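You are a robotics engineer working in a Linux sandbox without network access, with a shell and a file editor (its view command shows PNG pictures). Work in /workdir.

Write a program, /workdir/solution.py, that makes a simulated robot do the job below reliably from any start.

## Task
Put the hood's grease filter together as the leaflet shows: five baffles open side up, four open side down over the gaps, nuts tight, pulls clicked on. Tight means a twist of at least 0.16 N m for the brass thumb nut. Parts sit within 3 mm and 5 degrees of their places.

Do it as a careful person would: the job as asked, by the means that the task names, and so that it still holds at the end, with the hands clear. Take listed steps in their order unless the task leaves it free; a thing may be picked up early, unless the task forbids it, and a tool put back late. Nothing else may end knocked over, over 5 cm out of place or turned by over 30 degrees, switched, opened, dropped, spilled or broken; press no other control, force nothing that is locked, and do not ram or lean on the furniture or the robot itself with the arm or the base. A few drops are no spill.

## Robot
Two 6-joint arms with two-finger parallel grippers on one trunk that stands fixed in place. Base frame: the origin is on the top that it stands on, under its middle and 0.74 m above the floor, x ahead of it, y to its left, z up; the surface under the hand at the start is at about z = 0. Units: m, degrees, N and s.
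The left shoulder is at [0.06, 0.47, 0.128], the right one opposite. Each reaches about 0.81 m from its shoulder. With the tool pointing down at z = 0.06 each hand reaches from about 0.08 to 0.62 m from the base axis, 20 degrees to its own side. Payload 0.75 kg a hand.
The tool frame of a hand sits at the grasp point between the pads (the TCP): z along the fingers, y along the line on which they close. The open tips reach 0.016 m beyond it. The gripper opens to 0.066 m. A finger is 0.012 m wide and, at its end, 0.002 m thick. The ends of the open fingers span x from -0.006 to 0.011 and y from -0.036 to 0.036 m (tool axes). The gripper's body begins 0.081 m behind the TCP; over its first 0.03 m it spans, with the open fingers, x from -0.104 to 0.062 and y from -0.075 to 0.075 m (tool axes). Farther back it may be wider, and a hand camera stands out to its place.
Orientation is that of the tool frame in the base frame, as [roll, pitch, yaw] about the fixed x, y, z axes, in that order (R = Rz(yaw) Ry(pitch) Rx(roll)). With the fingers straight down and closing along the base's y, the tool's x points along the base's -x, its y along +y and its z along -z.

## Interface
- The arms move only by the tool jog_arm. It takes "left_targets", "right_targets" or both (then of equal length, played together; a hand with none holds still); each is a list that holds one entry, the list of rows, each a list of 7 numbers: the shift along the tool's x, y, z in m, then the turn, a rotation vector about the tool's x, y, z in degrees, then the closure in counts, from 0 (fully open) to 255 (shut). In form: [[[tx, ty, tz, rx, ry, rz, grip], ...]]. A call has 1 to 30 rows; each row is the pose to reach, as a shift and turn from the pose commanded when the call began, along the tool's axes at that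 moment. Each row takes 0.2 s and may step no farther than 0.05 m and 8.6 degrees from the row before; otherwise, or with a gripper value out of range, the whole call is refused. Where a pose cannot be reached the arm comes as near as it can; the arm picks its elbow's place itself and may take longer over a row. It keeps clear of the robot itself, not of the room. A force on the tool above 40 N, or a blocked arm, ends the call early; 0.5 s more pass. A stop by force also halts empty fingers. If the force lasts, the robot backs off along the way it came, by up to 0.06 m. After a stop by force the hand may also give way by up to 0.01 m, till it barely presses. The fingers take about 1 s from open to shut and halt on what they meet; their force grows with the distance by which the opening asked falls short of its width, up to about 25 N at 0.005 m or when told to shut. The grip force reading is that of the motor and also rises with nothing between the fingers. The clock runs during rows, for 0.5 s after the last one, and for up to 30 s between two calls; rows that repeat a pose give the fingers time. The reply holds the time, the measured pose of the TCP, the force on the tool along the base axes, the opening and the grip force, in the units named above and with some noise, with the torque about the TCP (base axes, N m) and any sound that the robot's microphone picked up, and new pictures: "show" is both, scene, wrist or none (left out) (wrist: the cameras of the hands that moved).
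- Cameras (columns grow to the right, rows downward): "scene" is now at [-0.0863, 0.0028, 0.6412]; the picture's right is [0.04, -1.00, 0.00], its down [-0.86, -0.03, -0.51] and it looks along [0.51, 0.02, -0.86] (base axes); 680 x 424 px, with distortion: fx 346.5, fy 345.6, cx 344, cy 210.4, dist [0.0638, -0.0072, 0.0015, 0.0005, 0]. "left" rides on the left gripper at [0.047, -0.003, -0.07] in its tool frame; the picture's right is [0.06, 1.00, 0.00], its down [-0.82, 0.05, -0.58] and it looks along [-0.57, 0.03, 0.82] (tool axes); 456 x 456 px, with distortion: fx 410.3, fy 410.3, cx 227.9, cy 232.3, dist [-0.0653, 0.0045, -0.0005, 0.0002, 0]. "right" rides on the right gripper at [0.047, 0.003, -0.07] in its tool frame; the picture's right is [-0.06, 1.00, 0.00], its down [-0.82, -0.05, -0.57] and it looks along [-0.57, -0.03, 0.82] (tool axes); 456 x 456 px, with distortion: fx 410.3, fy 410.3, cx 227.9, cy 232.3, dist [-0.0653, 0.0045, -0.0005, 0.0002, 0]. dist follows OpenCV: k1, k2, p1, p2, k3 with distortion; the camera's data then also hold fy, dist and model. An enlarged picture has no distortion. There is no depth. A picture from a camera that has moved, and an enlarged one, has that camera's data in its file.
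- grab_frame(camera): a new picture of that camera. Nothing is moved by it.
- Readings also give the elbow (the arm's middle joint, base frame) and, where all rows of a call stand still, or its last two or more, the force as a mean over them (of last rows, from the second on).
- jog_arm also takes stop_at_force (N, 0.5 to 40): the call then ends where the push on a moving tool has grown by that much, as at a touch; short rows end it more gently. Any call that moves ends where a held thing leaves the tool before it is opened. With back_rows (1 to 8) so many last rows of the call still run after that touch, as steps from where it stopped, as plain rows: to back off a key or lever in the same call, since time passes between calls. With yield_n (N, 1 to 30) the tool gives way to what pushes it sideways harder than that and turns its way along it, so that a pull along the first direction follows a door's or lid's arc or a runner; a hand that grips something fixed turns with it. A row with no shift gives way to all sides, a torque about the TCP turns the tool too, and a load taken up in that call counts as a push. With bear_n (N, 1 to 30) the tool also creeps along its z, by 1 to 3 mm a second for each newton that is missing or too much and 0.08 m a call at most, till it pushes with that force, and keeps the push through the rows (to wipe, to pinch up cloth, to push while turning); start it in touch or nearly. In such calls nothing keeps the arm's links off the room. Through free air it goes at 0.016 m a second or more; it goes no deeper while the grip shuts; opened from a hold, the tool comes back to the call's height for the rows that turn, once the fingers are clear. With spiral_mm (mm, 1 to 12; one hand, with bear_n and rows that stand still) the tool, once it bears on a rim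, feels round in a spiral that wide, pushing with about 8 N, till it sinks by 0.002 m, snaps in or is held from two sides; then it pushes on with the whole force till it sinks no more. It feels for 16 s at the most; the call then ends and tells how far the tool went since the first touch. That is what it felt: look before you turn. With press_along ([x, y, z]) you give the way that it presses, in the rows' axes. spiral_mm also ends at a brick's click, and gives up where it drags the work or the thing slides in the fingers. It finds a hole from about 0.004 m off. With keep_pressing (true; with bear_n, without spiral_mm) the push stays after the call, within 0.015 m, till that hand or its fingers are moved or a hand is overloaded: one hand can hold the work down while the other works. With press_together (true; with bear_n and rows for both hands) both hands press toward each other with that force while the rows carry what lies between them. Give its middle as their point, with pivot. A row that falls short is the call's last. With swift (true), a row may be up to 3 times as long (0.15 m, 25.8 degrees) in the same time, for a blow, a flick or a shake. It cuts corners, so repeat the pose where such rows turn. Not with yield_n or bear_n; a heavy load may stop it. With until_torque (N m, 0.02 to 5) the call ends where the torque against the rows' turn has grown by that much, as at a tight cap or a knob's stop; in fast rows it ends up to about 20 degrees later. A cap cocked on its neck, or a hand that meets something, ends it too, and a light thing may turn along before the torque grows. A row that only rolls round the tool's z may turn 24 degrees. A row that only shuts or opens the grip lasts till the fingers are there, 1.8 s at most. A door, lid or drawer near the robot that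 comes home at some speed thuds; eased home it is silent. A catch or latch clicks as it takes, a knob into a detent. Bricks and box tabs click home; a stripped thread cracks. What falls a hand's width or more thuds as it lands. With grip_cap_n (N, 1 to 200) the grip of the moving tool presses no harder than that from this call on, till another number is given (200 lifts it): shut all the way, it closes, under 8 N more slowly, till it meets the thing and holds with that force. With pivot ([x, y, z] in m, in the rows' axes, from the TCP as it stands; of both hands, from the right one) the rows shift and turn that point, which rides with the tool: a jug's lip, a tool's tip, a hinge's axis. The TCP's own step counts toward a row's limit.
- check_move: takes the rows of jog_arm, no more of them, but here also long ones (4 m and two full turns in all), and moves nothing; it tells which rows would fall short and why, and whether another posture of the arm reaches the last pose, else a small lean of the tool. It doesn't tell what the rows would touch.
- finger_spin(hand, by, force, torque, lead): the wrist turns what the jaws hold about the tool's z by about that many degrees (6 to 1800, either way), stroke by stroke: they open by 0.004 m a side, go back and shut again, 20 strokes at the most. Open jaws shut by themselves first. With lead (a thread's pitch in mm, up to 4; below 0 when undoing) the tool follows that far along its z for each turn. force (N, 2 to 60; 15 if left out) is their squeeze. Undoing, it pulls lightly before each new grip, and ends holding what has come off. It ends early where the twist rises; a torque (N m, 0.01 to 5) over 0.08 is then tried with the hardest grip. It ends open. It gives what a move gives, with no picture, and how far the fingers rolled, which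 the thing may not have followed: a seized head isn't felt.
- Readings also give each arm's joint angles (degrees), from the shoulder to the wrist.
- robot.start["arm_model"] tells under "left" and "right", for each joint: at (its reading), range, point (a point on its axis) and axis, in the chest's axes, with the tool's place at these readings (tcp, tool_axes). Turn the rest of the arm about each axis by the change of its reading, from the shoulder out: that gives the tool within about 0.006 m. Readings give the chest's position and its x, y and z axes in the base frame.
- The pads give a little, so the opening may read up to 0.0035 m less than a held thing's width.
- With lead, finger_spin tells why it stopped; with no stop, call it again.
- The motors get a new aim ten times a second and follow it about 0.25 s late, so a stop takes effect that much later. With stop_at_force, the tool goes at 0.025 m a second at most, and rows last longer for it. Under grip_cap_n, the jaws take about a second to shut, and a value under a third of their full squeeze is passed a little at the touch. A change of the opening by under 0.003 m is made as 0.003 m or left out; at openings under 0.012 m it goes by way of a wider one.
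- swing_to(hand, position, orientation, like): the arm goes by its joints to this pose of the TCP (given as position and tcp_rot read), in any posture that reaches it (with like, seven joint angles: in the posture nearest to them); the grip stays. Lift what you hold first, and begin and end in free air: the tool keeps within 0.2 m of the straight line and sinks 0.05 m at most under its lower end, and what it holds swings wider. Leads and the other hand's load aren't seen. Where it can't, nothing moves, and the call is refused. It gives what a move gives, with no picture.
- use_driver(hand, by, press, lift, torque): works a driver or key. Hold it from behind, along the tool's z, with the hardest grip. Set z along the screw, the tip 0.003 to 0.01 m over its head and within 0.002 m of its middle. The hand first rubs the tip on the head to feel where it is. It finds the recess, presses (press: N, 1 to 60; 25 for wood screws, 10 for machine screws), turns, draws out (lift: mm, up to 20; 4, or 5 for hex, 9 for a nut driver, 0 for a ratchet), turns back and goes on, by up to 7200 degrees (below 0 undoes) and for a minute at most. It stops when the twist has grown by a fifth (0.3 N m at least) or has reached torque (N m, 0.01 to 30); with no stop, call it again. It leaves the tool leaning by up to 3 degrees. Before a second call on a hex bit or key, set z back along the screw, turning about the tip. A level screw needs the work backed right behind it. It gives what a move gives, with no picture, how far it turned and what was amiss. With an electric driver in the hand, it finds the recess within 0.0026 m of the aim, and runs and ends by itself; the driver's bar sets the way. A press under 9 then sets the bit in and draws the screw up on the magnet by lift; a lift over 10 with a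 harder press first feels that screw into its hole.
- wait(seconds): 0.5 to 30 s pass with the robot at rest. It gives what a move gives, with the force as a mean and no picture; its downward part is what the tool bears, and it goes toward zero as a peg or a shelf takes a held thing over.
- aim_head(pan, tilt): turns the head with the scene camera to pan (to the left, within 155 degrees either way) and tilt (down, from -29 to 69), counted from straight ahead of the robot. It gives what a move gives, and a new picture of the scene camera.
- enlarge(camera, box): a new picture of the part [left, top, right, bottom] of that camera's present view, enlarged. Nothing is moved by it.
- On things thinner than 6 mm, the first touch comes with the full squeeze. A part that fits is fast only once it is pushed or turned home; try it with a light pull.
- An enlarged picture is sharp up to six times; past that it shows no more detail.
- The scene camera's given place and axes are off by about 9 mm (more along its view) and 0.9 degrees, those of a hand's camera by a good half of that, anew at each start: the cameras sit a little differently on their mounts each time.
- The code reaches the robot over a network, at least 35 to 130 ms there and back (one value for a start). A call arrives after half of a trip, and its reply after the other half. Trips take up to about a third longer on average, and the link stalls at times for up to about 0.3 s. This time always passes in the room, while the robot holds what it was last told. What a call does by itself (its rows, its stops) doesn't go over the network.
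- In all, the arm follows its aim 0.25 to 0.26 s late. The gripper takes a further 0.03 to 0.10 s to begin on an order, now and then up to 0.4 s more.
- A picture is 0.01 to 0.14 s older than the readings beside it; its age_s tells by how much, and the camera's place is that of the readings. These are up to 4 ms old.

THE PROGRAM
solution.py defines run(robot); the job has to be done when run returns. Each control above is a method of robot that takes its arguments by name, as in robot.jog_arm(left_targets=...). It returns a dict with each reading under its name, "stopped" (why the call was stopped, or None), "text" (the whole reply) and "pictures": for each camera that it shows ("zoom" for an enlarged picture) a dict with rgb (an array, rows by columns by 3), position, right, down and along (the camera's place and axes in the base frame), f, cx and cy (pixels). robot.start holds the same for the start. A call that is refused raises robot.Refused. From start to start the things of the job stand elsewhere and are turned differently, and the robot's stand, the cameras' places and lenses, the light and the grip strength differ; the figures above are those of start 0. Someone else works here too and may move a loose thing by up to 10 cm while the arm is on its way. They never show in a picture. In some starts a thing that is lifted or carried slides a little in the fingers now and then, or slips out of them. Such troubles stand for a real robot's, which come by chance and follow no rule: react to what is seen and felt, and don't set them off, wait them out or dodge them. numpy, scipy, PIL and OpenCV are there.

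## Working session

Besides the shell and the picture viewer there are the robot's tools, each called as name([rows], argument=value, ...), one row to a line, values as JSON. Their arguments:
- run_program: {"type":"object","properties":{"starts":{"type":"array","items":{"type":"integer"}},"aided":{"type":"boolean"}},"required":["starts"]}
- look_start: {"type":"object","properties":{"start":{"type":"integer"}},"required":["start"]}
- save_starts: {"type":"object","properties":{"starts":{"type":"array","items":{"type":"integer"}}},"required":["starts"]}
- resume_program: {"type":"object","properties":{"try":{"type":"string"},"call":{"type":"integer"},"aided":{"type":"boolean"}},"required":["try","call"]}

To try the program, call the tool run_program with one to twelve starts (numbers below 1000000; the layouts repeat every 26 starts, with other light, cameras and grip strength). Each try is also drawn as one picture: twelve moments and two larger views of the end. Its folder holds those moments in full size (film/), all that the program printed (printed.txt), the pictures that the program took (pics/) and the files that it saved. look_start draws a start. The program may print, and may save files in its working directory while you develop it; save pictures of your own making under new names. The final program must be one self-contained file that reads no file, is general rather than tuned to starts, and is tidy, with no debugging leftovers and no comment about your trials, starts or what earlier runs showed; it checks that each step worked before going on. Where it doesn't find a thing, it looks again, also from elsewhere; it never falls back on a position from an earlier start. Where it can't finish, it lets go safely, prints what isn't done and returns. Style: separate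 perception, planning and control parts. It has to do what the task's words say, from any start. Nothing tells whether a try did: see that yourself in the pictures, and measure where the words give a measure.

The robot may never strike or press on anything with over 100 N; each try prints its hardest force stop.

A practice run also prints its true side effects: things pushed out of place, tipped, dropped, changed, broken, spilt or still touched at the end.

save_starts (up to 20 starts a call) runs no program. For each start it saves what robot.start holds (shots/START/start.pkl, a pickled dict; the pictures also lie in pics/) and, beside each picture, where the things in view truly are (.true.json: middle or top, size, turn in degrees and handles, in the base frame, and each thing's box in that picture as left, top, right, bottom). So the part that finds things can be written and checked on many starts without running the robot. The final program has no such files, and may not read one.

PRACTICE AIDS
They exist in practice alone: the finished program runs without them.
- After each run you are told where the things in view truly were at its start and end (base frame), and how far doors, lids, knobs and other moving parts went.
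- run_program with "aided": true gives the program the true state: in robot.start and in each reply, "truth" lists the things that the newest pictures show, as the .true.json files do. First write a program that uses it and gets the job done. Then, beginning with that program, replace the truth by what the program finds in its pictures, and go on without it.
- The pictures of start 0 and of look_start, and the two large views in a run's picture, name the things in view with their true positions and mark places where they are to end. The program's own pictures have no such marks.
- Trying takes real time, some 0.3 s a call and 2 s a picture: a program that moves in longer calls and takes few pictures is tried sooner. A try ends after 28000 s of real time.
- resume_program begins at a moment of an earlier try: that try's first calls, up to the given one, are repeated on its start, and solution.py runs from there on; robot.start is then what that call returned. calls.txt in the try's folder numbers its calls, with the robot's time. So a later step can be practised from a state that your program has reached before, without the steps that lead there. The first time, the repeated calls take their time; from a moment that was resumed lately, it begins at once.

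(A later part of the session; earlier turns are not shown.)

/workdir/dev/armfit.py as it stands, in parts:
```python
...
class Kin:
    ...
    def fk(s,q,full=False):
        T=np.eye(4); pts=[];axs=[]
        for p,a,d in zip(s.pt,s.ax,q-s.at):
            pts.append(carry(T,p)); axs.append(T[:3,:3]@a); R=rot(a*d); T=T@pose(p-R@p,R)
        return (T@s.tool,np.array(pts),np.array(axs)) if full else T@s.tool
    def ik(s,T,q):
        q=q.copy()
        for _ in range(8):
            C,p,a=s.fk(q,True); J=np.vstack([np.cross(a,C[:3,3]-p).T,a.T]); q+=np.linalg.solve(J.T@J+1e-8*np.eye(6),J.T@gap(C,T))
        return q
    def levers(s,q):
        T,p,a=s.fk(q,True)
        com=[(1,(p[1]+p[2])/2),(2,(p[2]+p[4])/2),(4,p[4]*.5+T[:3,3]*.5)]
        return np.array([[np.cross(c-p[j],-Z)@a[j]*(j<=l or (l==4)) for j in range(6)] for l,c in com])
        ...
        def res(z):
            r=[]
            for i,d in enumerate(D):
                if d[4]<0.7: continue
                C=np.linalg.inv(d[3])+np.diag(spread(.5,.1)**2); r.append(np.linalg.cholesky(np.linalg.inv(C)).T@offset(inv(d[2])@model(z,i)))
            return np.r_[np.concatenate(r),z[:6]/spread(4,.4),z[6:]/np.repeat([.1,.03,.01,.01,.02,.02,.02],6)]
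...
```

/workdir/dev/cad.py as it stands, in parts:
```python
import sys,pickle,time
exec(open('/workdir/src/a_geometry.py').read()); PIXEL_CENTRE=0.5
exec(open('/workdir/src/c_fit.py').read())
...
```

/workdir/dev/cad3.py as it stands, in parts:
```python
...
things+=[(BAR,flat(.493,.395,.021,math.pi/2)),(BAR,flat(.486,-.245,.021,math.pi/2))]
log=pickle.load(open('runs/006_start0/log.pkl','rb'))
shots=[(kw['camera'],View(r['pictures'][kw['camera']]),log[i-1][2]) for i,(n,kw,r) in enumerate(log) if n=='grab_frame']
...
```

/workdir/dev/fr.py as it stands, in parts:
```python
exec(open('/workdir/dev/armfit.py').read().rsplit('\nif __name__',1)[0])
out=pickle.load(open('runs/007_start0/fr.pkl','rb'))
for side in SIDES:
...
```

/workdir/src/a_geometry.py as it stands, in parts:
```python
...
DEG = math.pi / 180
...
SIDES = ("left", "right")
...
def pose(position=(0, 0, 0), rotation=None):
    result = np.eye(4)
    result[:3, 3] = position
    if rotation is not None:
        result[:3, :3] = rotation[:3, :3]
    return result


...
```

View /workdir/start0/pics/000_scene.png

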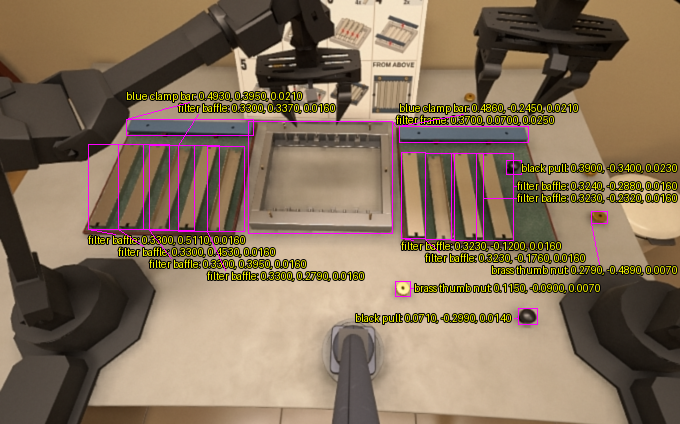

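```bash
cd /workdir; cat dev/armfit.py; cat dev/armfit2.py; cat dev/summ.py; ls runs/004_start1/pics runs/002_start1/pics | head -60; cat dev/mm.py dev/mont.py
```

```text
exec(open('/workdir/dev/cad3.py').read().rsplit('\nif __name__',1)[0])
np.set_printoptions(suppress=True,linewidth=200)
start=log[0][2]
class Kin:
    def __init__(s,start,c):
        m=start['arm_model'][c]; k=[0,1,3,4,5,6]; s.at=np.radians(m['at'])[k]
        s.pt=np.array(m['point'])[k]+[0,0,0.128]; s.ax=np.array([unit(a) for a in np.array(m['axis'])[k]])
        s.tool=pose(np.array(m['tcp'])+[0,0,.128],Rotation.from_matrix(np.array(m['tool_axes']).T).as_matrix())
    def fk(s,q,full=False):
        T=np.eye(4); pts=[];axs=[]
        for p,a,d in zip(s.pt,s.ax,q-s.at):
            pts.append(carry(T,p)); axs.append(T[:3,:3]@a); R=rot(a*d); T=T@pose(p-R@p,R)
        return (T@s.tool,np.array(pts),np.array(axs)) if full else T@s.tool
    def ik(s,T,q):
        q=q.copy()
        for _ in range(8):
            C,p,a=s.fk(q,True); J=np.vstack([np.cross(a,C[:3,3]-p).T,a.T]); q+=np.linalg.solve(J.T@J+1e-8*np.eye(6),J.T@gap(C,T))
        return q
    def levers(s,q):
        T,p,a=s.fk(q,True)
        com=[(1,(p[1]+p[2])/2),(2,(p[2]+p[4])/2),(4,p[4]*.5+T[:3,3]*.5)]
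        return np.array([[np.cross(c-p[j],-Z)@a[j]*(j<=l or (l==4)) for j in range(6)] for l,c in com])
if __name__=='__main__':
  poses=pickle.load(open('dev/poses.pkl','rb'))
  for side in SIDES:
    K=Kin(start,side); D=[]
    for (c,v,r),(c2,T,I,sup) in zip(shots,poses):
        if c!=side: continue
        q=np.radians(r[c+' joint angles' if 0 else c+'_joint angles'])[[0,1,3,4,5,6]]
        qc=K.ik(r['cmd'] and pose(r['cmd'][1],r['cmd'][2]),q)
        D.append((q,v.reported,T,I,sup,qc))
    a=np.array([offset(inv(K.fk(d[0]))@d[1]) for d in D]); print('mount',(a.mean(0)*1000).round(1),(a.std(0)*1000).round(2))
    M=nudge(a.mean(0)); Q=np.array([K.ik(d[1]@inv(M),d[0]) for d in D])
    cnt=Q/(2*np.pi/4096); print('quant',np.abs(np.exp(2j*np.pi*cnt).mean(0)).round(2), 'q-read',((Q-[d[0] for d in D]).std(0)/DEG).round(3))
    Lv=np.array([K.levers(q) for q in Q]); E=Q-np.array([d[5] for d in D])
    tau=np.einsum('nlj,l->nj',Lv,[0.8,0.9,0.9])*9.8
    for j in range(6):
        A=np.c_[np.ones(len(Q)),tau[:,j]]; co=np.linalg.lstsq(A,E[:,j]/DEG,rcond=None)[0]; print(' joint',j,'tau',tau[:,j].mean().round(2),tau[:,j].std().round(2),'fit',co.round(3),'resid',np.sort(E[:,j]/DEG-A@co).round(2)[::4])
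    for name,use in (('off',[0]),('off+grav',[0,1]),('off+grav+base',[0,1,2]),('+sgn',[0,1,3]),('+gain',[0,1,4]),('+cyc',[0,1,5]),('all',[0,1,2,3,4,5])):
        def model(z,i):
            q=Q[i]; z=z.reshape(-1,6); dq=z[1]+(1 in use)*z[2]*tau[i]+(3 in use)*z[4]*np.tanh(-E[i]/(.1*DEG))+(4 in use)*z[5]*(q-Q.mean(0))+(5 in use)*(z[6]*np.sin(q)+z[7]*np.cos(q))
            return nudge(z[3]*(2 in use))@K.fk(q+dq)@M@nudge(z[0])
        def res(z):
            r=[]
            for i,d in enumerate(D):
                if d[4]<0.7: continue
                C=np.linalg.inv(d[3])+np.diag(spread(.5,.1)**2); r.append(np.linalg.cholesky(np.linalg.inv(C)).T@offset(inv(d[2])@model(z,i)))
            return np.r_[np.concatenate(r),z[:6]/spread(4,.4),z[6:]/np.repeat([.1,.03,.01,.01,.02,.02,.02],6)]
        s=least_squares(res,np.zeros(48),loss='soft_l1',x_scale=.01,max_nfev=15)
        R=np.array([gap(model(s.x,i),d[2]) for i,d in enumerate(D) if d[4]>=.7]); z=s.x.reshape(-1,6)
        print(name,'rms mm',(R[:,:3].std(0)*1000).round(1),'deg',(R[:,3:].std(0)/DEG).round(2),'mount',(z[0]*1000).round(1),'off',(z[1]/DEG).round(2),*[(z[u+1]/DEG).round(2) for u in use[1:]])
exec(open('/workdir/dev/armfit.py').read().rsplit('\nif __name__',1)[0])
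poses=pickle.load(open('dev/poses.pkl','rb'))
for side in SIDES:
    K=Kin(start,side); D=[]
    for (c,v,r),(c2,T,I,sup) in zip(shots,poses):
        if c!=side or sup<.7: continue
        q=np.radians(r[c+'_joint angles'])[[0,1,3,4,5,6]]
        D.append((q,v.reported,T,I,sup,K.ik(pose(r['cmd'][1],r['cmd'][2]),q)))
    M=nudge(np.mean([offset(inv(K.fk(d[0]))@d[1]) for d in D],0)); Q=np.array([K.ik(d[1]@inv(M),d[0]) for d in D])
    tau=np.einsum('nlj,l->nj',np.array([K.levers(q) for q in Q]),[0.8,0.9,0.9])*9.8; E=Q-np.array([d[5] for d in D])
    S=np.array([0.06,0.47*(1 if side=='left' else -1),.128])
    def model(z,i,dq=0):
        z=z.reshape(-1,6); return shift(*S)@nudge(z[2])@shift(*-S)@K.fk(Q[i]+z[1]+dq+z[3]*np.tanh(tau[i]/.03)*[0,0,0,1,1,0])@M@nudge(z[0])
    Wt=[np.linalg.cholesky(np.linalg.inv(np.linalg.inv(d[3])+np.diag(spread(.5,.1)**2))).T for d in D]
    def res(z): return np.r_[np.concatenate([Wt[i]@offset(inv(d[2])@model(z,i)) for i,d in enumerate(D)]),z[:6]/spread(4,.4),z[6:]/np.repeat([.1,.01,.01],6)]
    s=least_squares(res,np.zeros(24),loss='soft_l1',x_scale=.01,max_nfev=15); z=s.x.reshape(-1,6)
    print(side,'mount',(z[0]*1000).round(1),'off',(z[1]/DEG).round(2),'base',(z[2]*1000).round(1),'bl',(z[3]/DEG).round(2))
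    R=np.array([gap(model(s.x,i)@inv(M),d[2]@inv(M)) for i,d in enumerate(D)]); print('tcp rms',(R.std(0)*[1000,1000,1000,57,57,57]).round(2), 'mad',(np.median(np.abs(R),0)*1.5*[1000,1000,1000,57,57,57]).round(2))
    for i in np.argsort(tau[:,4]):
        d=D[i]; J=np.stack([offset(inv(d[2])@model(s.x,i,e*1e-4))-offset(inv(d[2])@model(s.x,i)) for e in np.eye(6)],1)/1e-4
        dq=-np.linalg.solve(J,offset(inv(d[2])@model(s.x,i)))
        if i%2: print(tau[i,3:5].round(2),(dq/DEG).round(2),(R[i,:3]*1000).round(1),(E[i]/DEG).round(1))
import json,pickle,glob
for s in range(26):
    d=pickle.load(open(f'shots/{s}/start.pkl','rb'))
    T={}
    for c in ['scene','left','right']:
        for t in json.load(open(f'shots/{s}/pics/000_{c}.true.json'))['things']:
            T[(t['name'],tuple(t['centre']))]=t
    print('==',s,'head',d['head pan, tilt'],'L',d['left_position'],d['left_tcp_rot'],'R',d['right_position'],d['right_tcp_rot'], d['pictures']['scene']['position'])
    by={}
    for (n,c),t in T.items(): by.setdefault(n,[]).append((*c,t['yaw'],t['tilt']))
    for n,v in by.items():
        if n=='filter baffle': print('  ',n,len(v),[(a[0],a[1],int(a[3]),int(a[4])) for a in v])
        else: print('  ',n,v)
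runs/002_start1/pics:
000_left.json
000_left.png
000_right.json
000_right.png
000_scene.json
000_scene.png

runs/004_start1/pics:
000_left.json
000_left.png
000_right.json
000_right.png
000_scene.json
000_scene.png
001_scene.json
001_scene.png
002_zoom.json
002_zoom.png
003_zoom.json
003_zoom.png
004_zoom.json
004_zoom.png
005_zoom.json
005_zoom.png
006_zoom.json
006_zoom.png
007_zoom.json
007_zoom.png
008_zoom.json
008_zoom.png
009_zoom.json
009_zoom.png
import sys,cv2,numpy as np
from mont import mont
# usage: mm.py out cols scale files...
out,cols,scale=sys.argv[1],int(sys.argv[2]),float(sys.argv[3])
ims=[]
for f in sys.argv[4:]:
    im=cv2.imread(f)[...,::-1].copy()
    cv2.putText(im,f.split('/')[-1][:-4],(3,14),0,0.5,(255,0,0),1)
    ims.append(im)
mont(ims,cols,out,scale)
import pickle,sys,numpy as np,cv2
def mont(ims,cols,out,scale=1):
    h=max(i.shape[0] for i in ims); w=max(i.shape[1] for i in ims)
    rows=(len(ims)+cols-1)//cols
    M=np.zeros((rows*h,cols*w,3),np.uint8)
    for k,i in enumerate(ims): M[k//cols*h:k//cols*h+i.shape[0],k%cols*w:k%cols*w+i.shape[1]]=i
    if scale!=1: M=cv2.resize(M,None,fx=scale,fy=scale,interpolation=cv2.INTER_CUBIC)
    cv2.imwrite(out,M[...,::-1])
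if __name__=='__main__':
    for j in range(0,26,6):
        ims=[]
        for s in range(j,min(j+6,26)):
            d=pickle.load(open(f'shots/{s}/start.pkl','rb'))
            im=d['pictures']['scene']['rgb'].copy(); cv2.putText(im,str(s),(5,25),0,0.8,(255,0,0),2); ims.append(im)
        mont(ims,2,f'dev/m{j}.png')
```

```bash
cd /workdir; python3 -c "
import pickle,numpy as np
np.set_printoptions(precision=4,suppress=True,linewidth=200)
s=pickle.load(open('shots/0/start.pkl','rb'))
for k,v in s.items():
    if k not in('pictures','text'): print(k,v)
print({k:(v if k!='rgb' else 0) for k,v in s['pictures']['left'].items()})
"; cat shots/0/pics/*scene.true.json | head -c 1500
```

```text
stopped None
time 0.0
left_position [0.3448, 0.0727, 0.2176]
left_tcp_rot [179.3, -0.5, 179.7]
left_force [-0.4, -0.8, -1.1]
left_ft_torque [-0.03, -0.04, -0.01]
left_gripper_width 0.066
left_grip_force 0.2
left_joint angles [54.4, 28.9, 0.0, 50.5, 0.0, 101.5, 54.0]
left_elbow [0.175, 0.31, 0.362]
right_position [0.2919, -0.2009, 0.3039]
right_tcp_rot [-179.5, -0.3, -179.8]
right_force [-0.8, 0.4, 0.3]
right_ft_torque [0.0, 0.01, 0.0]
right_gripper_width 0.066
right_grip_force 0.1
right_joint angles [49.3, 1.5, 0.0, 73.6, -0.1, 105.6, 49.1]
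right_elbow [0.104, -0.4188, 0.4261]
chest position [-0.0, -0.0001, 0.1281]
chest axes [[1.0, 0.0004, 0.0], [-0.0004, 1.0, 0.0], [0.0, 0.0, 1.0]]
head pan, tilt [2.2, 59.4]
arm_model {'left': {'at': [54.39, 28.86, 0.0, 50.53, 0.03, 101.49, 53.99], 'range': [[-175.0, 175.0], [-104.0, 70.0], [0.0, 0.0], [2.0, 178.0], [-175.0, 175.0], [-105.0, 126.0], [-175.0, 175.0]], 'point': [[0.06, 0.47, -0.048], [0.06, 0.47, 0.0], [0.06, 0.47, 0.0], [0.1747, 0.3099, 0.234], [0.2892, 0.1501, 0.2708], [0.3464, 0.0702, 0.2893], [0.3454, 0.0714, 0.1845]], 'axis': [[0.0, 0.0, -1.0], [0.813, 0.5823, 0.0], [0.0, 0.0, 0.0], [0.813, 0.5823, 0.0], [-0.5724, 0.7991, -0.1841], [0.813, 0.5823, -0.0005], [0.0094, -0.0122, 0.9999]], 'slides': [False, False, False, False, False, False, False], 'tcp': [0.3446, 0.0726, 0.0895], 'tool_axes': [[-0.9999, 0.0061, 0.0086], [0.0062, 0.9999, 0.0122], [-0.0086, 0.0122, -0.9999]]}, 'right': {'at': [49.32, 1.51, 0.0, 73.58, -0.06, 105.55, 49.1], 'range': [[-175.0, 175.0], [-104.0, 70.0], [0.0, 0.0], [2.0, 178.0], [-175.0, 175.0], [-105.0, 126.0], [-175.0, 175.0]], 'point': [[0.06, -0.47, -0.048], [0.06, -0.47, 0.0], [0.06, -0.47, 0.0], [0.104, -0.4189, 0.2984], [0.2299, -0.2723, 0.3498], [0.2929, -0.199, 0.3756], [0.2923, -0.2, 0.2708]], 'axis': [[0.0, 0.0, 1.0], [-0.7583, 0.6519, 0.0], [0.0, 0.0, 0.0], [-0.7583, 0.6519, 0.0], [0.6299, 0.7328, 0.2574], [-0.7581, 0.6521, -0.001], [-0.0065, -0.0091, -0.9999]], 'slides': [False, False, False, False, False, False, False], 'tcp': [0.2917, -0.2009, 0.1759], 'tool_axes': [[-1.0, -0.0027, 0.0058], [-0.0027, 1.0, -0.0091], [-0.0057, -0.0091, -0.9999]]}}
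{'position': array([0.2979, 0.0698, 0.2877]), 'right': array([-0.0539,  0.9985,  0.0113]), 'down': array([0.8227, 0.038 , 0.5673]), 'along': array([ 0.566 ,  0.0399, -0.8234]), 'f': 410.3, 'cx': 227.9, 'cy': 232.3, 'fy': 410.3, 'dist': array([-0.0653,  0.0045, -0.0005,  0.0002,  0.    ]), 'model': 'radial', 'age_s': 0.107, 'rgb': 0}
{"time_s": 0.0, "things": [{"name": "filter frame", "centre": [0.37, 0.07, 0.025], "size": [0.288, 0.272, 0.049], "yaw": -90.0, "tilt": 0, "foot_top_z": [0.0, 0.049], "box": [248, 121, 392, 233]}, {"name": "filter baffle", "centre": [0.33, 0.511, 0.016], "size": [0.032, 0.21, 0.014], "yaw": 90.0, "tilt": 180, "foot_top_z": [0.009, 0.023], "box": [88, 144, 143, 229]}, {"name": "filter baffle", "centre": [0.33, 0.453, 0.016], "size": [0.032, 0.21, 0.014], "yaw": 90.0, "tilt": 180, "foot_top_z": [0.009, 0.023], "box": [118, 144, 169, 229]}, {"name": "filter baffle", "centre": [0.33, 0.395, 0.016], "size": [0.032, 0.21, 0.014], "yaw": -90.0, "tilt": 0, "foot_top_z": [0.009, 0.023], "box": [149, 145, 194, 230]}, {"name": "filter baffle", "centre": [0.33, 0.337, 0.016], "size": [0.032, 0.21, 0.014], "yaw": 90.0, "tilt": 180, "foot_top_z": [0.009, 0.023], "box": [178, 145, 219, 231]}, {"name": "filter baffle", "centre": [0.33, 0.279, 0.016], "size": [0.032, 0.21, 0.014], "yaw": -90.0, "tilt": 0, "foot_top_z": [0.009, 0.023], "box": [207, 146, 244, 231]}, {"name": "filter baffle", "centre": [0.323, -0.12, 0.016], "size": [0.032, 0.21, 0.014], "yaw": 90.0, "tilt": 180, "foot_top_z": [0.009, 0.023], "box": [401, 152, 425, 238]}, {"name": "filter baffle", "centre": [0.323, -0.176, 0.016], "size": [0.032, 0.21, 0.014], "yaw": -90.0, "tilt": 0, "foot_top_z": [0.009, 0.023], "box": [425, 153, 454, 239]}, {"name": "filter baffle", "centre": [0.323, -0.232,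 0.016], "size": [0.032, 0.21, 0.01
```

```bash
cd /workdir; python3 dev/mm.py dev/a.png 2 1 runs/004_start1/pics/00[2-5]_zoom.png;  python3 dev/mm.py dev/b.png 2 1 runs/004_start1/pics/00[6-9]_zoom.png; python3 dev/summ.py | cut -c1-330 | grep -v baffle | head -140
```

```text
== 0 head [2.2, 59.4] L [0.3448, 0.0727, 0.2176] [179.3, -0.5, 179.7] R [0.2919, -0.2009, 0.3039] [-179.5, -0.3, -179.8] [-0.0863  0.0028  0.6412]
   filter frame [(0.37, 0.07, 0.025, -90.0, 0)]
   blue clamp bar [(0.493, 0.395, 0.021, -90.0, 0), (0.486, -0.245, 0.021, -90.0, 0)]
   black pull [(0.39, -0.34, 0.023, 90.0, 0), (0.071, -0.299, 0.014, -29.0, 0)]
   brass thumb nut [(0.279, -0.489, 0.007, -25.0, 0), (0.115, -0.09, 0.007, -2.0, 0)]
== 1 head [-17.7, 45.7] L [0.3965, 0.471, 0.2763] [-180.0, -0.7, -179.9] R [0.3047, -0.3656, 0.2816] [-179.6, -0.5, -179.9] [-0.0746 -0.0272  0.6608]
   filter frame [(0.37, -0.13, 0.025, -90.0, 0)]
   blue clamp bar [(0.493, 0.195, 0.021, -90.0, 0), (0.493, -0.455, 0.021, -90.0, 0)]
   black pull [(0.396, -0.549, 0.023, 90.0, 0), (0.288, -0.654, 0.014, 52.0, 0)]
   brass thumb nut [(0.209, -0.563, 0.011, 142.0, 56), (0.134, -0.307, 0.007, -162.0, 0)]
== 2 head [2.9, 59.4] L [0.3448, 0.0722, 0.2178] [179.3, -0.6, 179.7] R [0.2927, -0.1982, 0.3079] [-179.6, -0.5, -179.7] [-0.0863  0.0037  0.6412]
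   filter frame [(0.37, 0.07, 0.025, -90.0, 0)]
   blue clamp bar [(0.493, 0.395, 0.021, -90.0, 0), (0.493, -0.255, 0.021, -90.0, 0)]
   black pull [(0.396, -0.349, 0.023, 90.0, 0), (0.293, -0.383, 0.023, -72.0, 0)]
   brass thumb nut [(0.61, -0.249, 0.007, 144.0, 0), (0.225, -0.437, 0.007, 141.0, 0)]
== 3 head [-2.1, 54.4] L [0.3357, 0.1071, 0.2176] [179.2, -0.6, 179.7] R [0.365, -0.2016, 0.2185] [-179.4, -0.6, -179.7] [-0.0799 -0.0029  0.648 ]
   filter frame [(0.382, 0.069, 0.025, -89.0, 0)]
   blue clamp bar [(0.493, 0.395, 0.021, -90.0, 0), (0.493, -0.255, 0.021, -90.0, 0)]
   black pull [(0.396, -0.349, 0.023, 90.0, 0), (0.561, -0.337, 0.014, -159.0, 0)]
   brass thumb nut [(0.225, -0.396, 0.016, 157.0, 0), (0.41, -0.459, 0.007, 110.0, 0)]
== 4 head [-9.0, 60.5] L [0.3955, 0.4697, 0.2032] [179.9, -0.8, 179.7] R [0.2761, -0.3145, 0.3498] [-179.5, -0.6, -179.9] [-0.0885 -0.0113  0.6398]
   filter frame [(0.33, -0.037, 0.025, -88.0, 0)]
   blue clamp bar [(0.443, 0.295, 0.021, -90.0, 0), (0.443, -0.355, 0.021, -90.0, 0)]
   black pull [(0.346, -0.449, 0.023, 90.0, 0), (0.518, -0.315, 0.014, 8.0, 0)]
   brass thumb nut [(0.24, -0.57, 0.007, -103.0, 0), (0.383, -0.6, 0.007, 169.0, 0)]
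== 5 head [2.4, 64.0] L [0.3508, 0.0365, 0.2171] [179.2, -0.5, 179.7] R [0.353, -0.3134, 0.2406] [-179.6, -0.7, -179.8] [-0.0925  0.0028  0.6356]
   filter frame [(0.378, 0.078, 0.025, -93.0, 0)]
   blue clamp bar [(0.493, 0.395, 0.021, -90.0, 0), (0.493, -0.255, 0.021, -90.0, 0)]
   black pull [(0.396, -0.349, 0.023, 90.0, 0), (0.434, -0.502, 0.014, -106.0, 0)]
   brass thumb nut [(0.172, -0.076, 0.007, 177.0, 0), (0.169, -0.34, 0.007, -90.0, 0)]
== 6 head [-4.8, 57.4] L [0.3444, 0.073, 0.2179] [179.3, -0.5, 179.7] R [0.3386, -0.2445, 0.2556] [-179.5, -0.6, -179.8] [-0.0837 -0.0065  0.644 ]
   filter frame [(0.37, 0.07, 0.025, -90.0, 0)]
   blue clamp bar [(0.493, 0.395, 0.021, -90.0, 0), (0.493, -0.255, 0.021, -90.0, 0)]
   black pull [(0.396, -0.349, 0.023, 90.0, 0), (0.064, -0.308, 0.014, 31.0, 0)]
   brass thumb nut [(0.4, -0.487, 0.007, -45.0, 0), (0.579, -0.403, 0.007, 178.0, 0)]
== 7 head [-8.8, 45.2] L [0.2879, -0.0031, 0.2165] [179.1, -0.4, 179.7] R [0.2922, -0.2998, 0.3291] [-179.5, -0.5, -179.9] [-0.0708 -0.0139  0.6617]
   filter frame [(0.37, 0.02, 0.025, -90.0, 0)]
   blue clamp bar [(0.493, 0.345, 0.021, -90.0, 0), (0.493, -0.305, 0.021, -90.0, 0)]
   black pull [(0.396, -0.399, 0.023, 90.0, 0), (0.504, -0.501, 0.014, -176.0, 0)]
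   brass thumb nut [(0.342, -0.452, 0.016, -50.0, 0), (0.31, -0.532, 0.007, -86.0, 0)]
== 8 head [-3.0, 50.7] L [0.336, 0.1056, 0.2419] [179.3, -0.6, 179.7] R [0.3179, -0.1528, 0.2455] [-179.3, -0.5, -179.7] [-0.0756 -0.0044  0.6534]
   filter frame [(0.379, 0.064, 0.025, -90.0, 0)]
   blue clamp bar [(0.493, 0.395, 0.021, -90.0, 0), (0.493, -0.255, 0.021, -90.0, 0)]
   black pull [(0.396, -0.349, 0.023, 90.0, 0), (0.363, -0.463, 0.014, -69.0, 0)]
   brass thumb nut [(0.258, -0.477, 0.007, -21.0, 0), (0.506, -0.464, 0.007, 153.0, 0)]
== 9 head [-11.0, 60.7] L [0.3964, 0.4697, 0.2917] [179.9, -0.8, 179.8] R [0.3303, -0.441, 0.2954] [-179.8, -0.7, -179.9] [-0.0892 -0.0137  0.6396]
   filter frame [(0.37, -0.13, 0.025, -90.0, 0)]
   blue clamp bar [(0.493, 0.195, 0.021, -90.0, 0), (0.493, -0.455, 0.021, -90.0, 0)]
   black pull [(0.396, -0.549, 0.023, 90.0, 0), (0.583, -0.656, 0.014, 51.0, 0)]
   brass thumb nut [(0.068, -0.316, 0.007, -50.0, 0), (0.393, -0.651, 0.007, -87.0, 0)]
== 10 head [5.8, 52.1] L [0.285, 0.0408, 0.2616] [179.0, -0.5, 179.7] R [0.2903, -0.2012, 0.2762] [-179.5, -0.5, -179.8] [-0.0776  0.0083  0.6513]
   filter frame [(0.37, 0.07, 0.025, -90.0, 0)]
   blue clamp bar [(0.493, 0.395, 0.021, -90.0, 0), (0.493, -0.255, 0.021, -90.0, 0)]
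   black pull [(0.396, -0.349, 0.023, 90.0, 0), (0.195, -0.351, 0.012, 90.0, 90)]
   brass thumb nut [(0.437, -0.511, 0.007, -163.0, 0), (0.297, -0.436, 0.007, -47.0, 0)]
== 11 head [-3.5, 58.0] L [0.2878, 0.015, 0.2166] [179.0, -0.4, 179.7] R [0.2694, -0.2286, 0.3235] [-179.5, -0.6, -179.8] [-0.0845 -0.0046  0.6431]
   filter frame [(0.37, 0.07, 0.025, -90.0, 0)]
   blue clamp bar [(0.493, 0.395, 0.021, -90.0, 0), (0.493, -0.255, 0.021, -90.0, 0)]
   black pull [(0.396, -0.349, 0.023, 90.0, 0), (0.377, -0.452, 0.014, -122.0, 0)]
   brass thumb nut [(0.626, -0.342, 0.007, 49.0, 0), (0.166, -0.347, 0.007, -5.0, 0)]
== 12 head [1.0, 57.8] L [0.3484, 0.0538, 0.217] [179.3, -0.5, 179.7] R [0.2959, -0.1928, 0.2644] [-179.5, -0.5, -179.7] [-0.0842  0.0012  0.6433]
   filter frame [(0.37, 0.07, 0.025, -90.0, 0)]
   blue clamp bar [(0.493, 0.395, 0.021, -90.0, 0), (0.493, -0.255, 0.021, -90.0, 0)]
   black pull [(0.396, -0.349, 0.023, 90.0, 0), (0.266, -0.469, 0.014, -161.0, 180)]
   brass thumb nut [(0.306, -0.511, 0.007, -143.0, 0), (0.156, -0.368, 0.007, -98.0, 0)]
== 13 head [-7.9, 60.3] L [0.3961, 0.4712, 0.2502] [179.9, -0.8, 180.0] R [0.3536, -0.4561, 0.2556] [180.0, -0.6, -179.9] [-0.088  -0.01    0.6401]
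   filter frame [(0.373, -0.018, 0.025, -91.0, 0)]
   blue clamp bar [(0.493, 0.295, 0.021, -90.0, 0), (0.493, -0.355, 0.021, -90.0, 0)]
   black pull [(0.396, -0.449, 0.023, 90.0, 0), (0.393, -0.49, 0.023, -87.0, 0)]
   brass thumb nut [(0.201, -0.544, 0.007, -176.0, 0), (0.064, -0.292, 0.007, -1.0, 0)]
== 14 head [-1.8, 67.1] L [0.3477, 0.0571, 0.2171] [179.3, -0.5, 179.7] R [0.3683, -0.1957, 0.2186] [-179.4, -0.6, -179.8] [-0.097  -0.002   0.6321]
   filter frame [(0.37, 0.07, 0.025, -90.0, 0)]
   blue clamp bar [(0.493, 0.395, 0.021, -90.0, 0), (0.493, -0.255, 0.021, -90.0, 0)]
   black pull [(0.396, -0.349, 0.023, 90.0, 0), (0.481, -0.479, 0.014, 27.0, 0)]
   brass thumb nut [(0.378, -0.478, 0.007, -102.0, 0), (0.209, -0.402, 0.011, 149.0, 55)]
== 15 head [5.6, 61.1] L [0.3502, 0.0386, 0.217] [179.2, -0.6, 179.7] R [0.3957, -0.47, 0.2095] [-179.8, -0.7, -179.8] [-0.0888  0.007   0.6391]
   filter frame [(0.37, 0.07, 0.025, -90.0, 0)]
   blue clamp bar [(0.493, 0.395, 0.021, -90.0, 0), (0.493, -0.255, 0.021, -90.0, 0)]
   black pull [(0.396, -0.349, 0.023, 90.0, 0), (0.174, -0.419, 0.014, -137.0, 0)]
   brass thumb nut [(0.324, -0.476, 0.007, -154.0, 0), (0.588, -0.377, 0.007, -35.0, 0)]
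== 16 head [7.7, 59.7] L [0.3737, 0.6516, 0.2065] [-179.2, -1.5, -179.7] R [0.2928, -0.1969, 0.2842] [-179.6, -0.6, -179.7] [-0.0873  0.0097  0.6409]
   filter frame [(0.37, 0.07, 0.025, -90.0, 0)]
   blue clamp bar [(0.493, 0.395, 0.021, -90.0, 0), (0.493, -0.255, 0.021, -90.0, 0)]
   black pull [(0.396, -0.349, 0.023, 90.0, 0), (0.218, -0.435, 0.014, -166.0, 0)]
   brass thumb nut [(0.429, -0.462, 0.007, 131.0, 0), (0.317, -0.36, 0.016, -175.0, 0)]
== 17 head [2.9, 60.7] L [0.3489, 0.0517, 0.2171] [179.2, -0.6, 179.7] R [0.3203, -0.2683, 0.2426] [-179.5, -0.6, -179.9] [-0.0879  0.0037  0.6396]
   filter frame [(0.37, 0.07, 0.025, -90.0, 0)]
   blue clamp bar [(0.493, 0.395, 0.021, -90.0, 0), (0.493, -0.255, 0.021, -90.0, 0)]
   black pull [(0.396, -0.349, 0.023, 90.0, 0), (0.303, -0.373, 0.023, -90.0, 0)]
   brass thumb nut [(0.101, -0.074, 0.007, -67.0, 0), (0.046, -0.284, 0.007, 121.0, 0)]
== 18 head [1.8, 54.0] L [0.2874, 0.0273, 0.2597] [179.1, -0.5, 179.8] R [0.4408, -0.3296, 0.2189] [-179.6, -0.6, -179.8] [-0.0794  0.0026  0.6486]
   filter frame [(0.377, 0.076, 0.025, -87.0, 0)]
   blue clamp bar [(0.493, 0.395, 0.021, -90.0, 0), (0.493, -0.255, 0.021, -90.0, 0)]
   black pull [(0.396, -0.349, 0.023, 90.0, 0), (0.318, -0.467, 0.014, -104.0, 0)]
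   brass thumb nut [(0.438, -0.452, 0.007, -147.0, 0), (0.331, -0.343, 0.016, -90.0, 0)]
== 19 head [11.0, 56.1] L [0.3418, 0.0872, 0.244] [179.2, -0.6, 179.7] R [0.3484, -0.2285, 0.2192] [-179.7, -0.7, -179.8] [-0.0834  0.0148  0.6455]
   filter frame [(0.37, 0.07, 0.025, -90.0, 0)]
   blue clamp bar [(0.493, 0.395, 0.021, -90.0, 0), (0.493, -0.255, 0.021, -90.0, 0)]
   black pull [(0.396, -0.349, 0.023, 90.0, 0), (0.453, -0.48, 0.014, 67.0, 0)]
   brass thumb nut [(0.066, -0.156, 0.007, 77.0, 0), (0.662, -0.251, 0.007, 161.0, 0)]
== 20 head [6.6, 64.5] L [0.3419, 0.085, 0.2178] [179.3, -0.5, 179.6] R [0.3686, -0.1958, 0.2183] [-179.4, -0.6, -179.7] [-0.0936  0.0075  0.635 ]
   filter frame [(0.379, 0.072, 0.025, -93.0, 0)]
   blue clamp bar [(0.493, 0.395, 0.021, -90.0, 0), (0.493, -0.255, 0.021, -90.0, 0)]
   black pull [(0.396, -0.349, 0.023, 90.0, 0), (0.063, -0.341, 0.014, 148.0, 0)]
   brass thumb nut [(0.307, -0.44, 0.007, -106.0, 0), (0.432, -0.51, 0.007, -155.0, 0)]
== 21 head [0.4, 52.4] L [0.287, 0.0217, 0.2175] [179.1, -0.4, 179.7] R [0.4208, -0.3269, 0.2191] [-179.8, -0.8, -179.9] [-7.750e-02  5.000e-04  6.507e-01]
   filter frame [(0.371, 0.078, 0.025, -90.0, 0)]
   blue clamp bar [(0.493, 0.395, 0.021, -90.0, 0), (0.488, -0.242, 0.021, -90.0, 0)]
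   black pull [(0.391, -0.335, 0.023, 90.0, 0), (0.212, -0.434, 0.014, 166.0, 180)]
   brass thumb nut [(0.248, -0.449, 0.007, -87.0, 0), (0.261, -0.508, 0.007, 34.0, 0)]
== 22 head [-10.2, 62.4] L [0.3953, 0.471, 0.203] [180.0, -0.8, 180.0] R [0.3077, -0.3546, 0.3427] [-179.8, -0.5, -180.0] [-0.0913 -0.0124  0.6375]
   filter frame [(0.375, -0.125, 0.025, -89.0, 0)]
   blue clamp bar [(0.493, 0.195, 0.021, -90.0, 0), (0.493, -0.455, 0.021, -90.0, 0)]
   black pull [(0.396, -0.549, 0.023, 90.0, 0), (0.445, -0.665, 0.014, 173.0, 0)]
   brass thumb nut [(0.274, -0.583, 0.016, -170.0, 0), (0.15, -0.613, 0.007, 31.0, 0)]
== 23 head [-2.3, 60.7] L [0.3462, 0.0659, 0.217] [179.2, -0.6, 179.8] R [0.3804, -0.3503, 0.292] [-179.6, -0.8, -179.9] [-0.088  -0.0029  0.6396]
   filter frame [(0.325, 0.007, 0.025, -89.0, 0)]
   blue clamp bar [(0.443, 0.345, 0.021, -90.0, 0), (0.443, -0.305, 0.021, -90.0, 0)]
   black pull [(0.346, -0.399, 0.023, 90.0, 0), (0.516, -0.357, 0.014, -55.0, 0)]
   brass thumb nut [(0.357, -0.551, 0.007, -165.0, 0), (0.468, -0.558, 0.007, -97.0, 0)]
== 24 head [-0.7, 62.4] L [0.3513, 0.0347, 0.2165] [179.1, -0.6, 179.8] R [0.3571, -0.2919, 0.2822] [-179.5, -0.7, 180.0] [-0.0903 -0.0008  0.6375]
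   filter frame [(0.37, 0.02, 0.025, -90.0, 0)]
   blue clamp bar [(0.493, 0.345, 0.021, -90.0, 0), (0.493, -0.305, 0.021, -90.0, 0)]
   black pull [(0.396, -0.399, 0.023, 90.0, 0), (0.58, -0.232, 0.014, 164.0, 0)]
   brass thumb nut [(0.182, -0.471, 0.007, 59.0, 0), (0.296, -0.448, 0.016, 7.0, 0)]
== 25 head [4.4, 59.2] L [0.2843, 0.0466, 0.2695] [179.2, -0.4, 179.7] R [0.3404, -0.2421, 0.2518] [-179.4, -0.6, -179.8] [-0.0862  0.0057  0.6415]
   filter frame [(0.386, 0.059, 0.025, -90.0, 0)]
   blue clamp bar [(0.493, 0.395, 0.021, -90.0, 0), (0.493, -0.255, 0.021, -90.0, 0)]
   black pull [(0.396, -0.349, 0.023, 90.0, 0), (0.598, -0.261, 0.014, -133.0, 0)]
   brass thumb nut [(0.354, -0.465, 0.007, -34.0, 0), (0.101, -0.108, 0.007, 72.0, 0)]
```

View /workdir/dev/a.png

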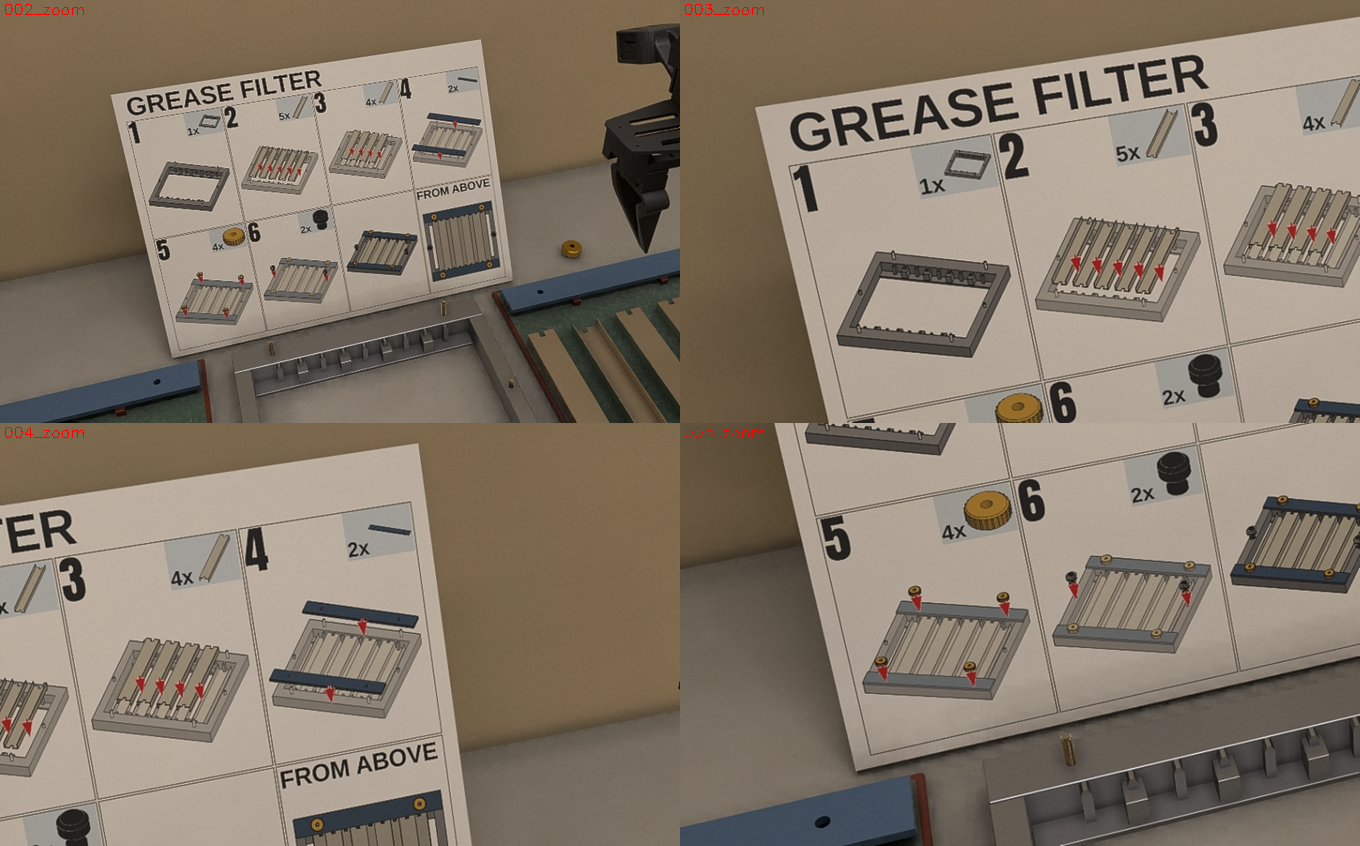

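View /workdir/dev/b.png

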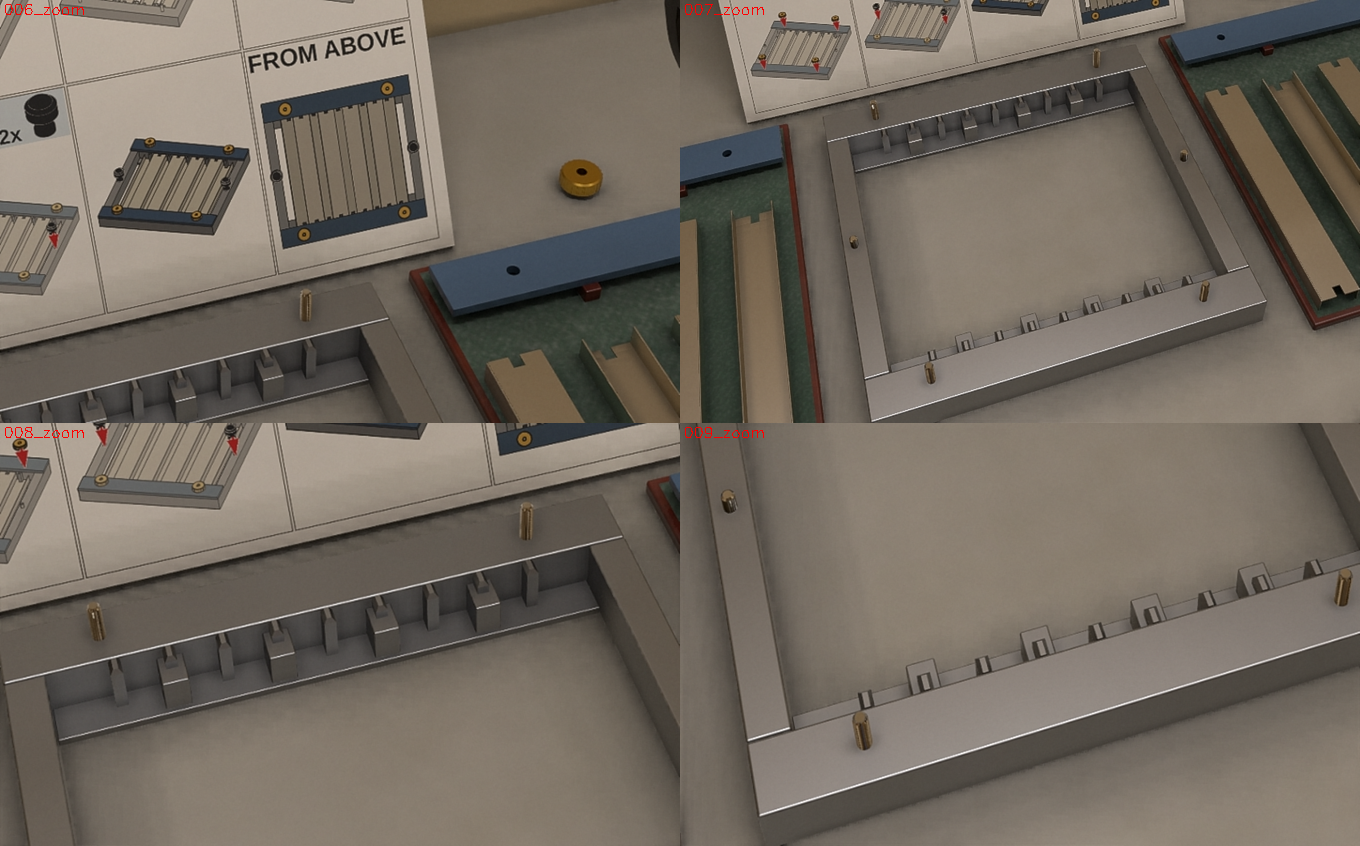

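```bash
cd /workdir; cat > dev/reg.py <<'E'
exec(open('/workdir/src/a_geometry.py').read())
import pickle
np.set_printoptions(suppress=True,linewidth=200,precision=3)
src=open('dev/armfit.py').read(); exec(src[src.index('class Kin'):src.index('if __name__=',src.index('class Kin'))])
for side in SIDES:
  A=[];
  for run in ('006_start0','007_start0','008_start0'):
    try: log=pickle.load(open(f'runs/{run}/log.pkl','rb'))
    except Exception as e: print(run,e); continue
    K=Kin(log[0][2],side)
    for n,kw,r in log:
        if 'cmd' not in r or r['cmd'][0]!=side: continue
        q=np.radians(r[side+'_joint angles'])[[0,1,3,4,5,6]]
        T=pose(r[side+'_position'],Rotation.from_euler('xyz',r[side+'_tcp_rot'],degrees=True).as_matrix())
        qc=K.ik(pose(r['cmd'][1],r['cmd'][2]),q); C,p,a=K.fk(q,True); J=np.vstack([np.cross(a,C[:3,3]-p).T,a.T])
        t=J.T@np.r_[r[side+'_force'],r[side+'_ft_torque']]
        g=np.array([.8,.9,.9])@K.levers(q)*9.8
        A.append((qc-q,t,g,K.levers(q)*9.8,int(run[2])))
    print(side,run,len(A))
  E=np.array([a[0] for a in A])/DEG; t=np.array([a[1] for a in A]); g=np.array([a[2] for a in A]); run=np.array([a[4] for a in A])
  for j in range(6):
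    M=np.c_[t[:,j],g[:,j],np.ones(len(A))]
    if g[:,j].std()<1e-3: M[:,1]=0
    s=least_squares(lambda c:M@c-E[:,j],np.zeros(3),loss='soft_l1',f_scale=.1); res=M@s.x-E[:,j]
    print(j,s.x,'E sd %.2f res mad %.3f'%(E[:,j].std(),1.48*np.median(abs(res))),'t sd %.2f'%t[:,j].std(),[round(float(np.median(res[run==k])),2) for k in set(run)])
E
python3 dev/reg.py; python3 - <<'E'
import pickle
log=pickle.load(open('/workdir/runs/008_start0/log.pkl','rb'))
print(log[3][0],log[3][2]['text']); print([k for k in log[3][2]])
E
```

```text
left 006_start0 71
left 007_start0 168
008_start0 [Errno 2] No such file or directory: 'runs/008_start0/log.pkl'
0 [-0.209  0.961 -0.023] E sd 2.09 res mad 0.175 t sd 0.23 [0.03, -0.03]
1 [ 0.104 -0.081 -0.224] E sd 0.99 res mad 0.611 t sd 0.41 [0.11, -0.02]
2 [-0.251 -0.253  0.465] E sd 0.64 res mad 0.295 t sd 1.34 [0.02, -0.01]
3 [-0.554 -0.258  0.011] E sd 3.30 res mad 0.225 t sd 0.14 [0.02, 0.0]
4 [-0.14  -0.685 -0.004] E sd 1.04 res mad 0.289 t sd 0.91 [-0.05, 0.05]
5 [-1.157 -0.121 -0.036] E sd 2.47 res mad 0.208 t sd 0.02 [-0.01, -0.01]
right 006_start0 67
right 007_start0 109
008_start0 [Errno 2] No such file or directory: 'runs/008_start0/log.pkl'
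0 [-0.021  0.999  0.028] E sd 0.16 res mad 0.140 t sd 0.28 [0.02, -0.09]
1 [ 0.223 -0.073 -0.286] E sd 0.63 res mad 0.746 t sd 0.36 [0.31, -0.08]
2 [-0.245  0.092 -0.853] E sd 0.44 res mad 0.262 t sd 1.43 [0.04, -0.04]
3 [-0.633 -0.456  0.08 ] E sd 0.23 res mad 0.200 t sd 0.15 [-0.01, 0.03]
4 [-0.039 -0.791 -0.066] E sd 0.32 res mad 0.320 t sd 1.02 [-0.03, 0.05]
5 [-3.345  0.509  0.037] E sd 0.23 res mad 0.213 t sd 0.02 [-0.0, -0.0]Traceback (most recent call last):
  File "<stdin>", line 2, in <module>
FileNotFoundError: [Errno 2] No such file or directory: '/workdir/runs/008_start0/log.pkl'
```

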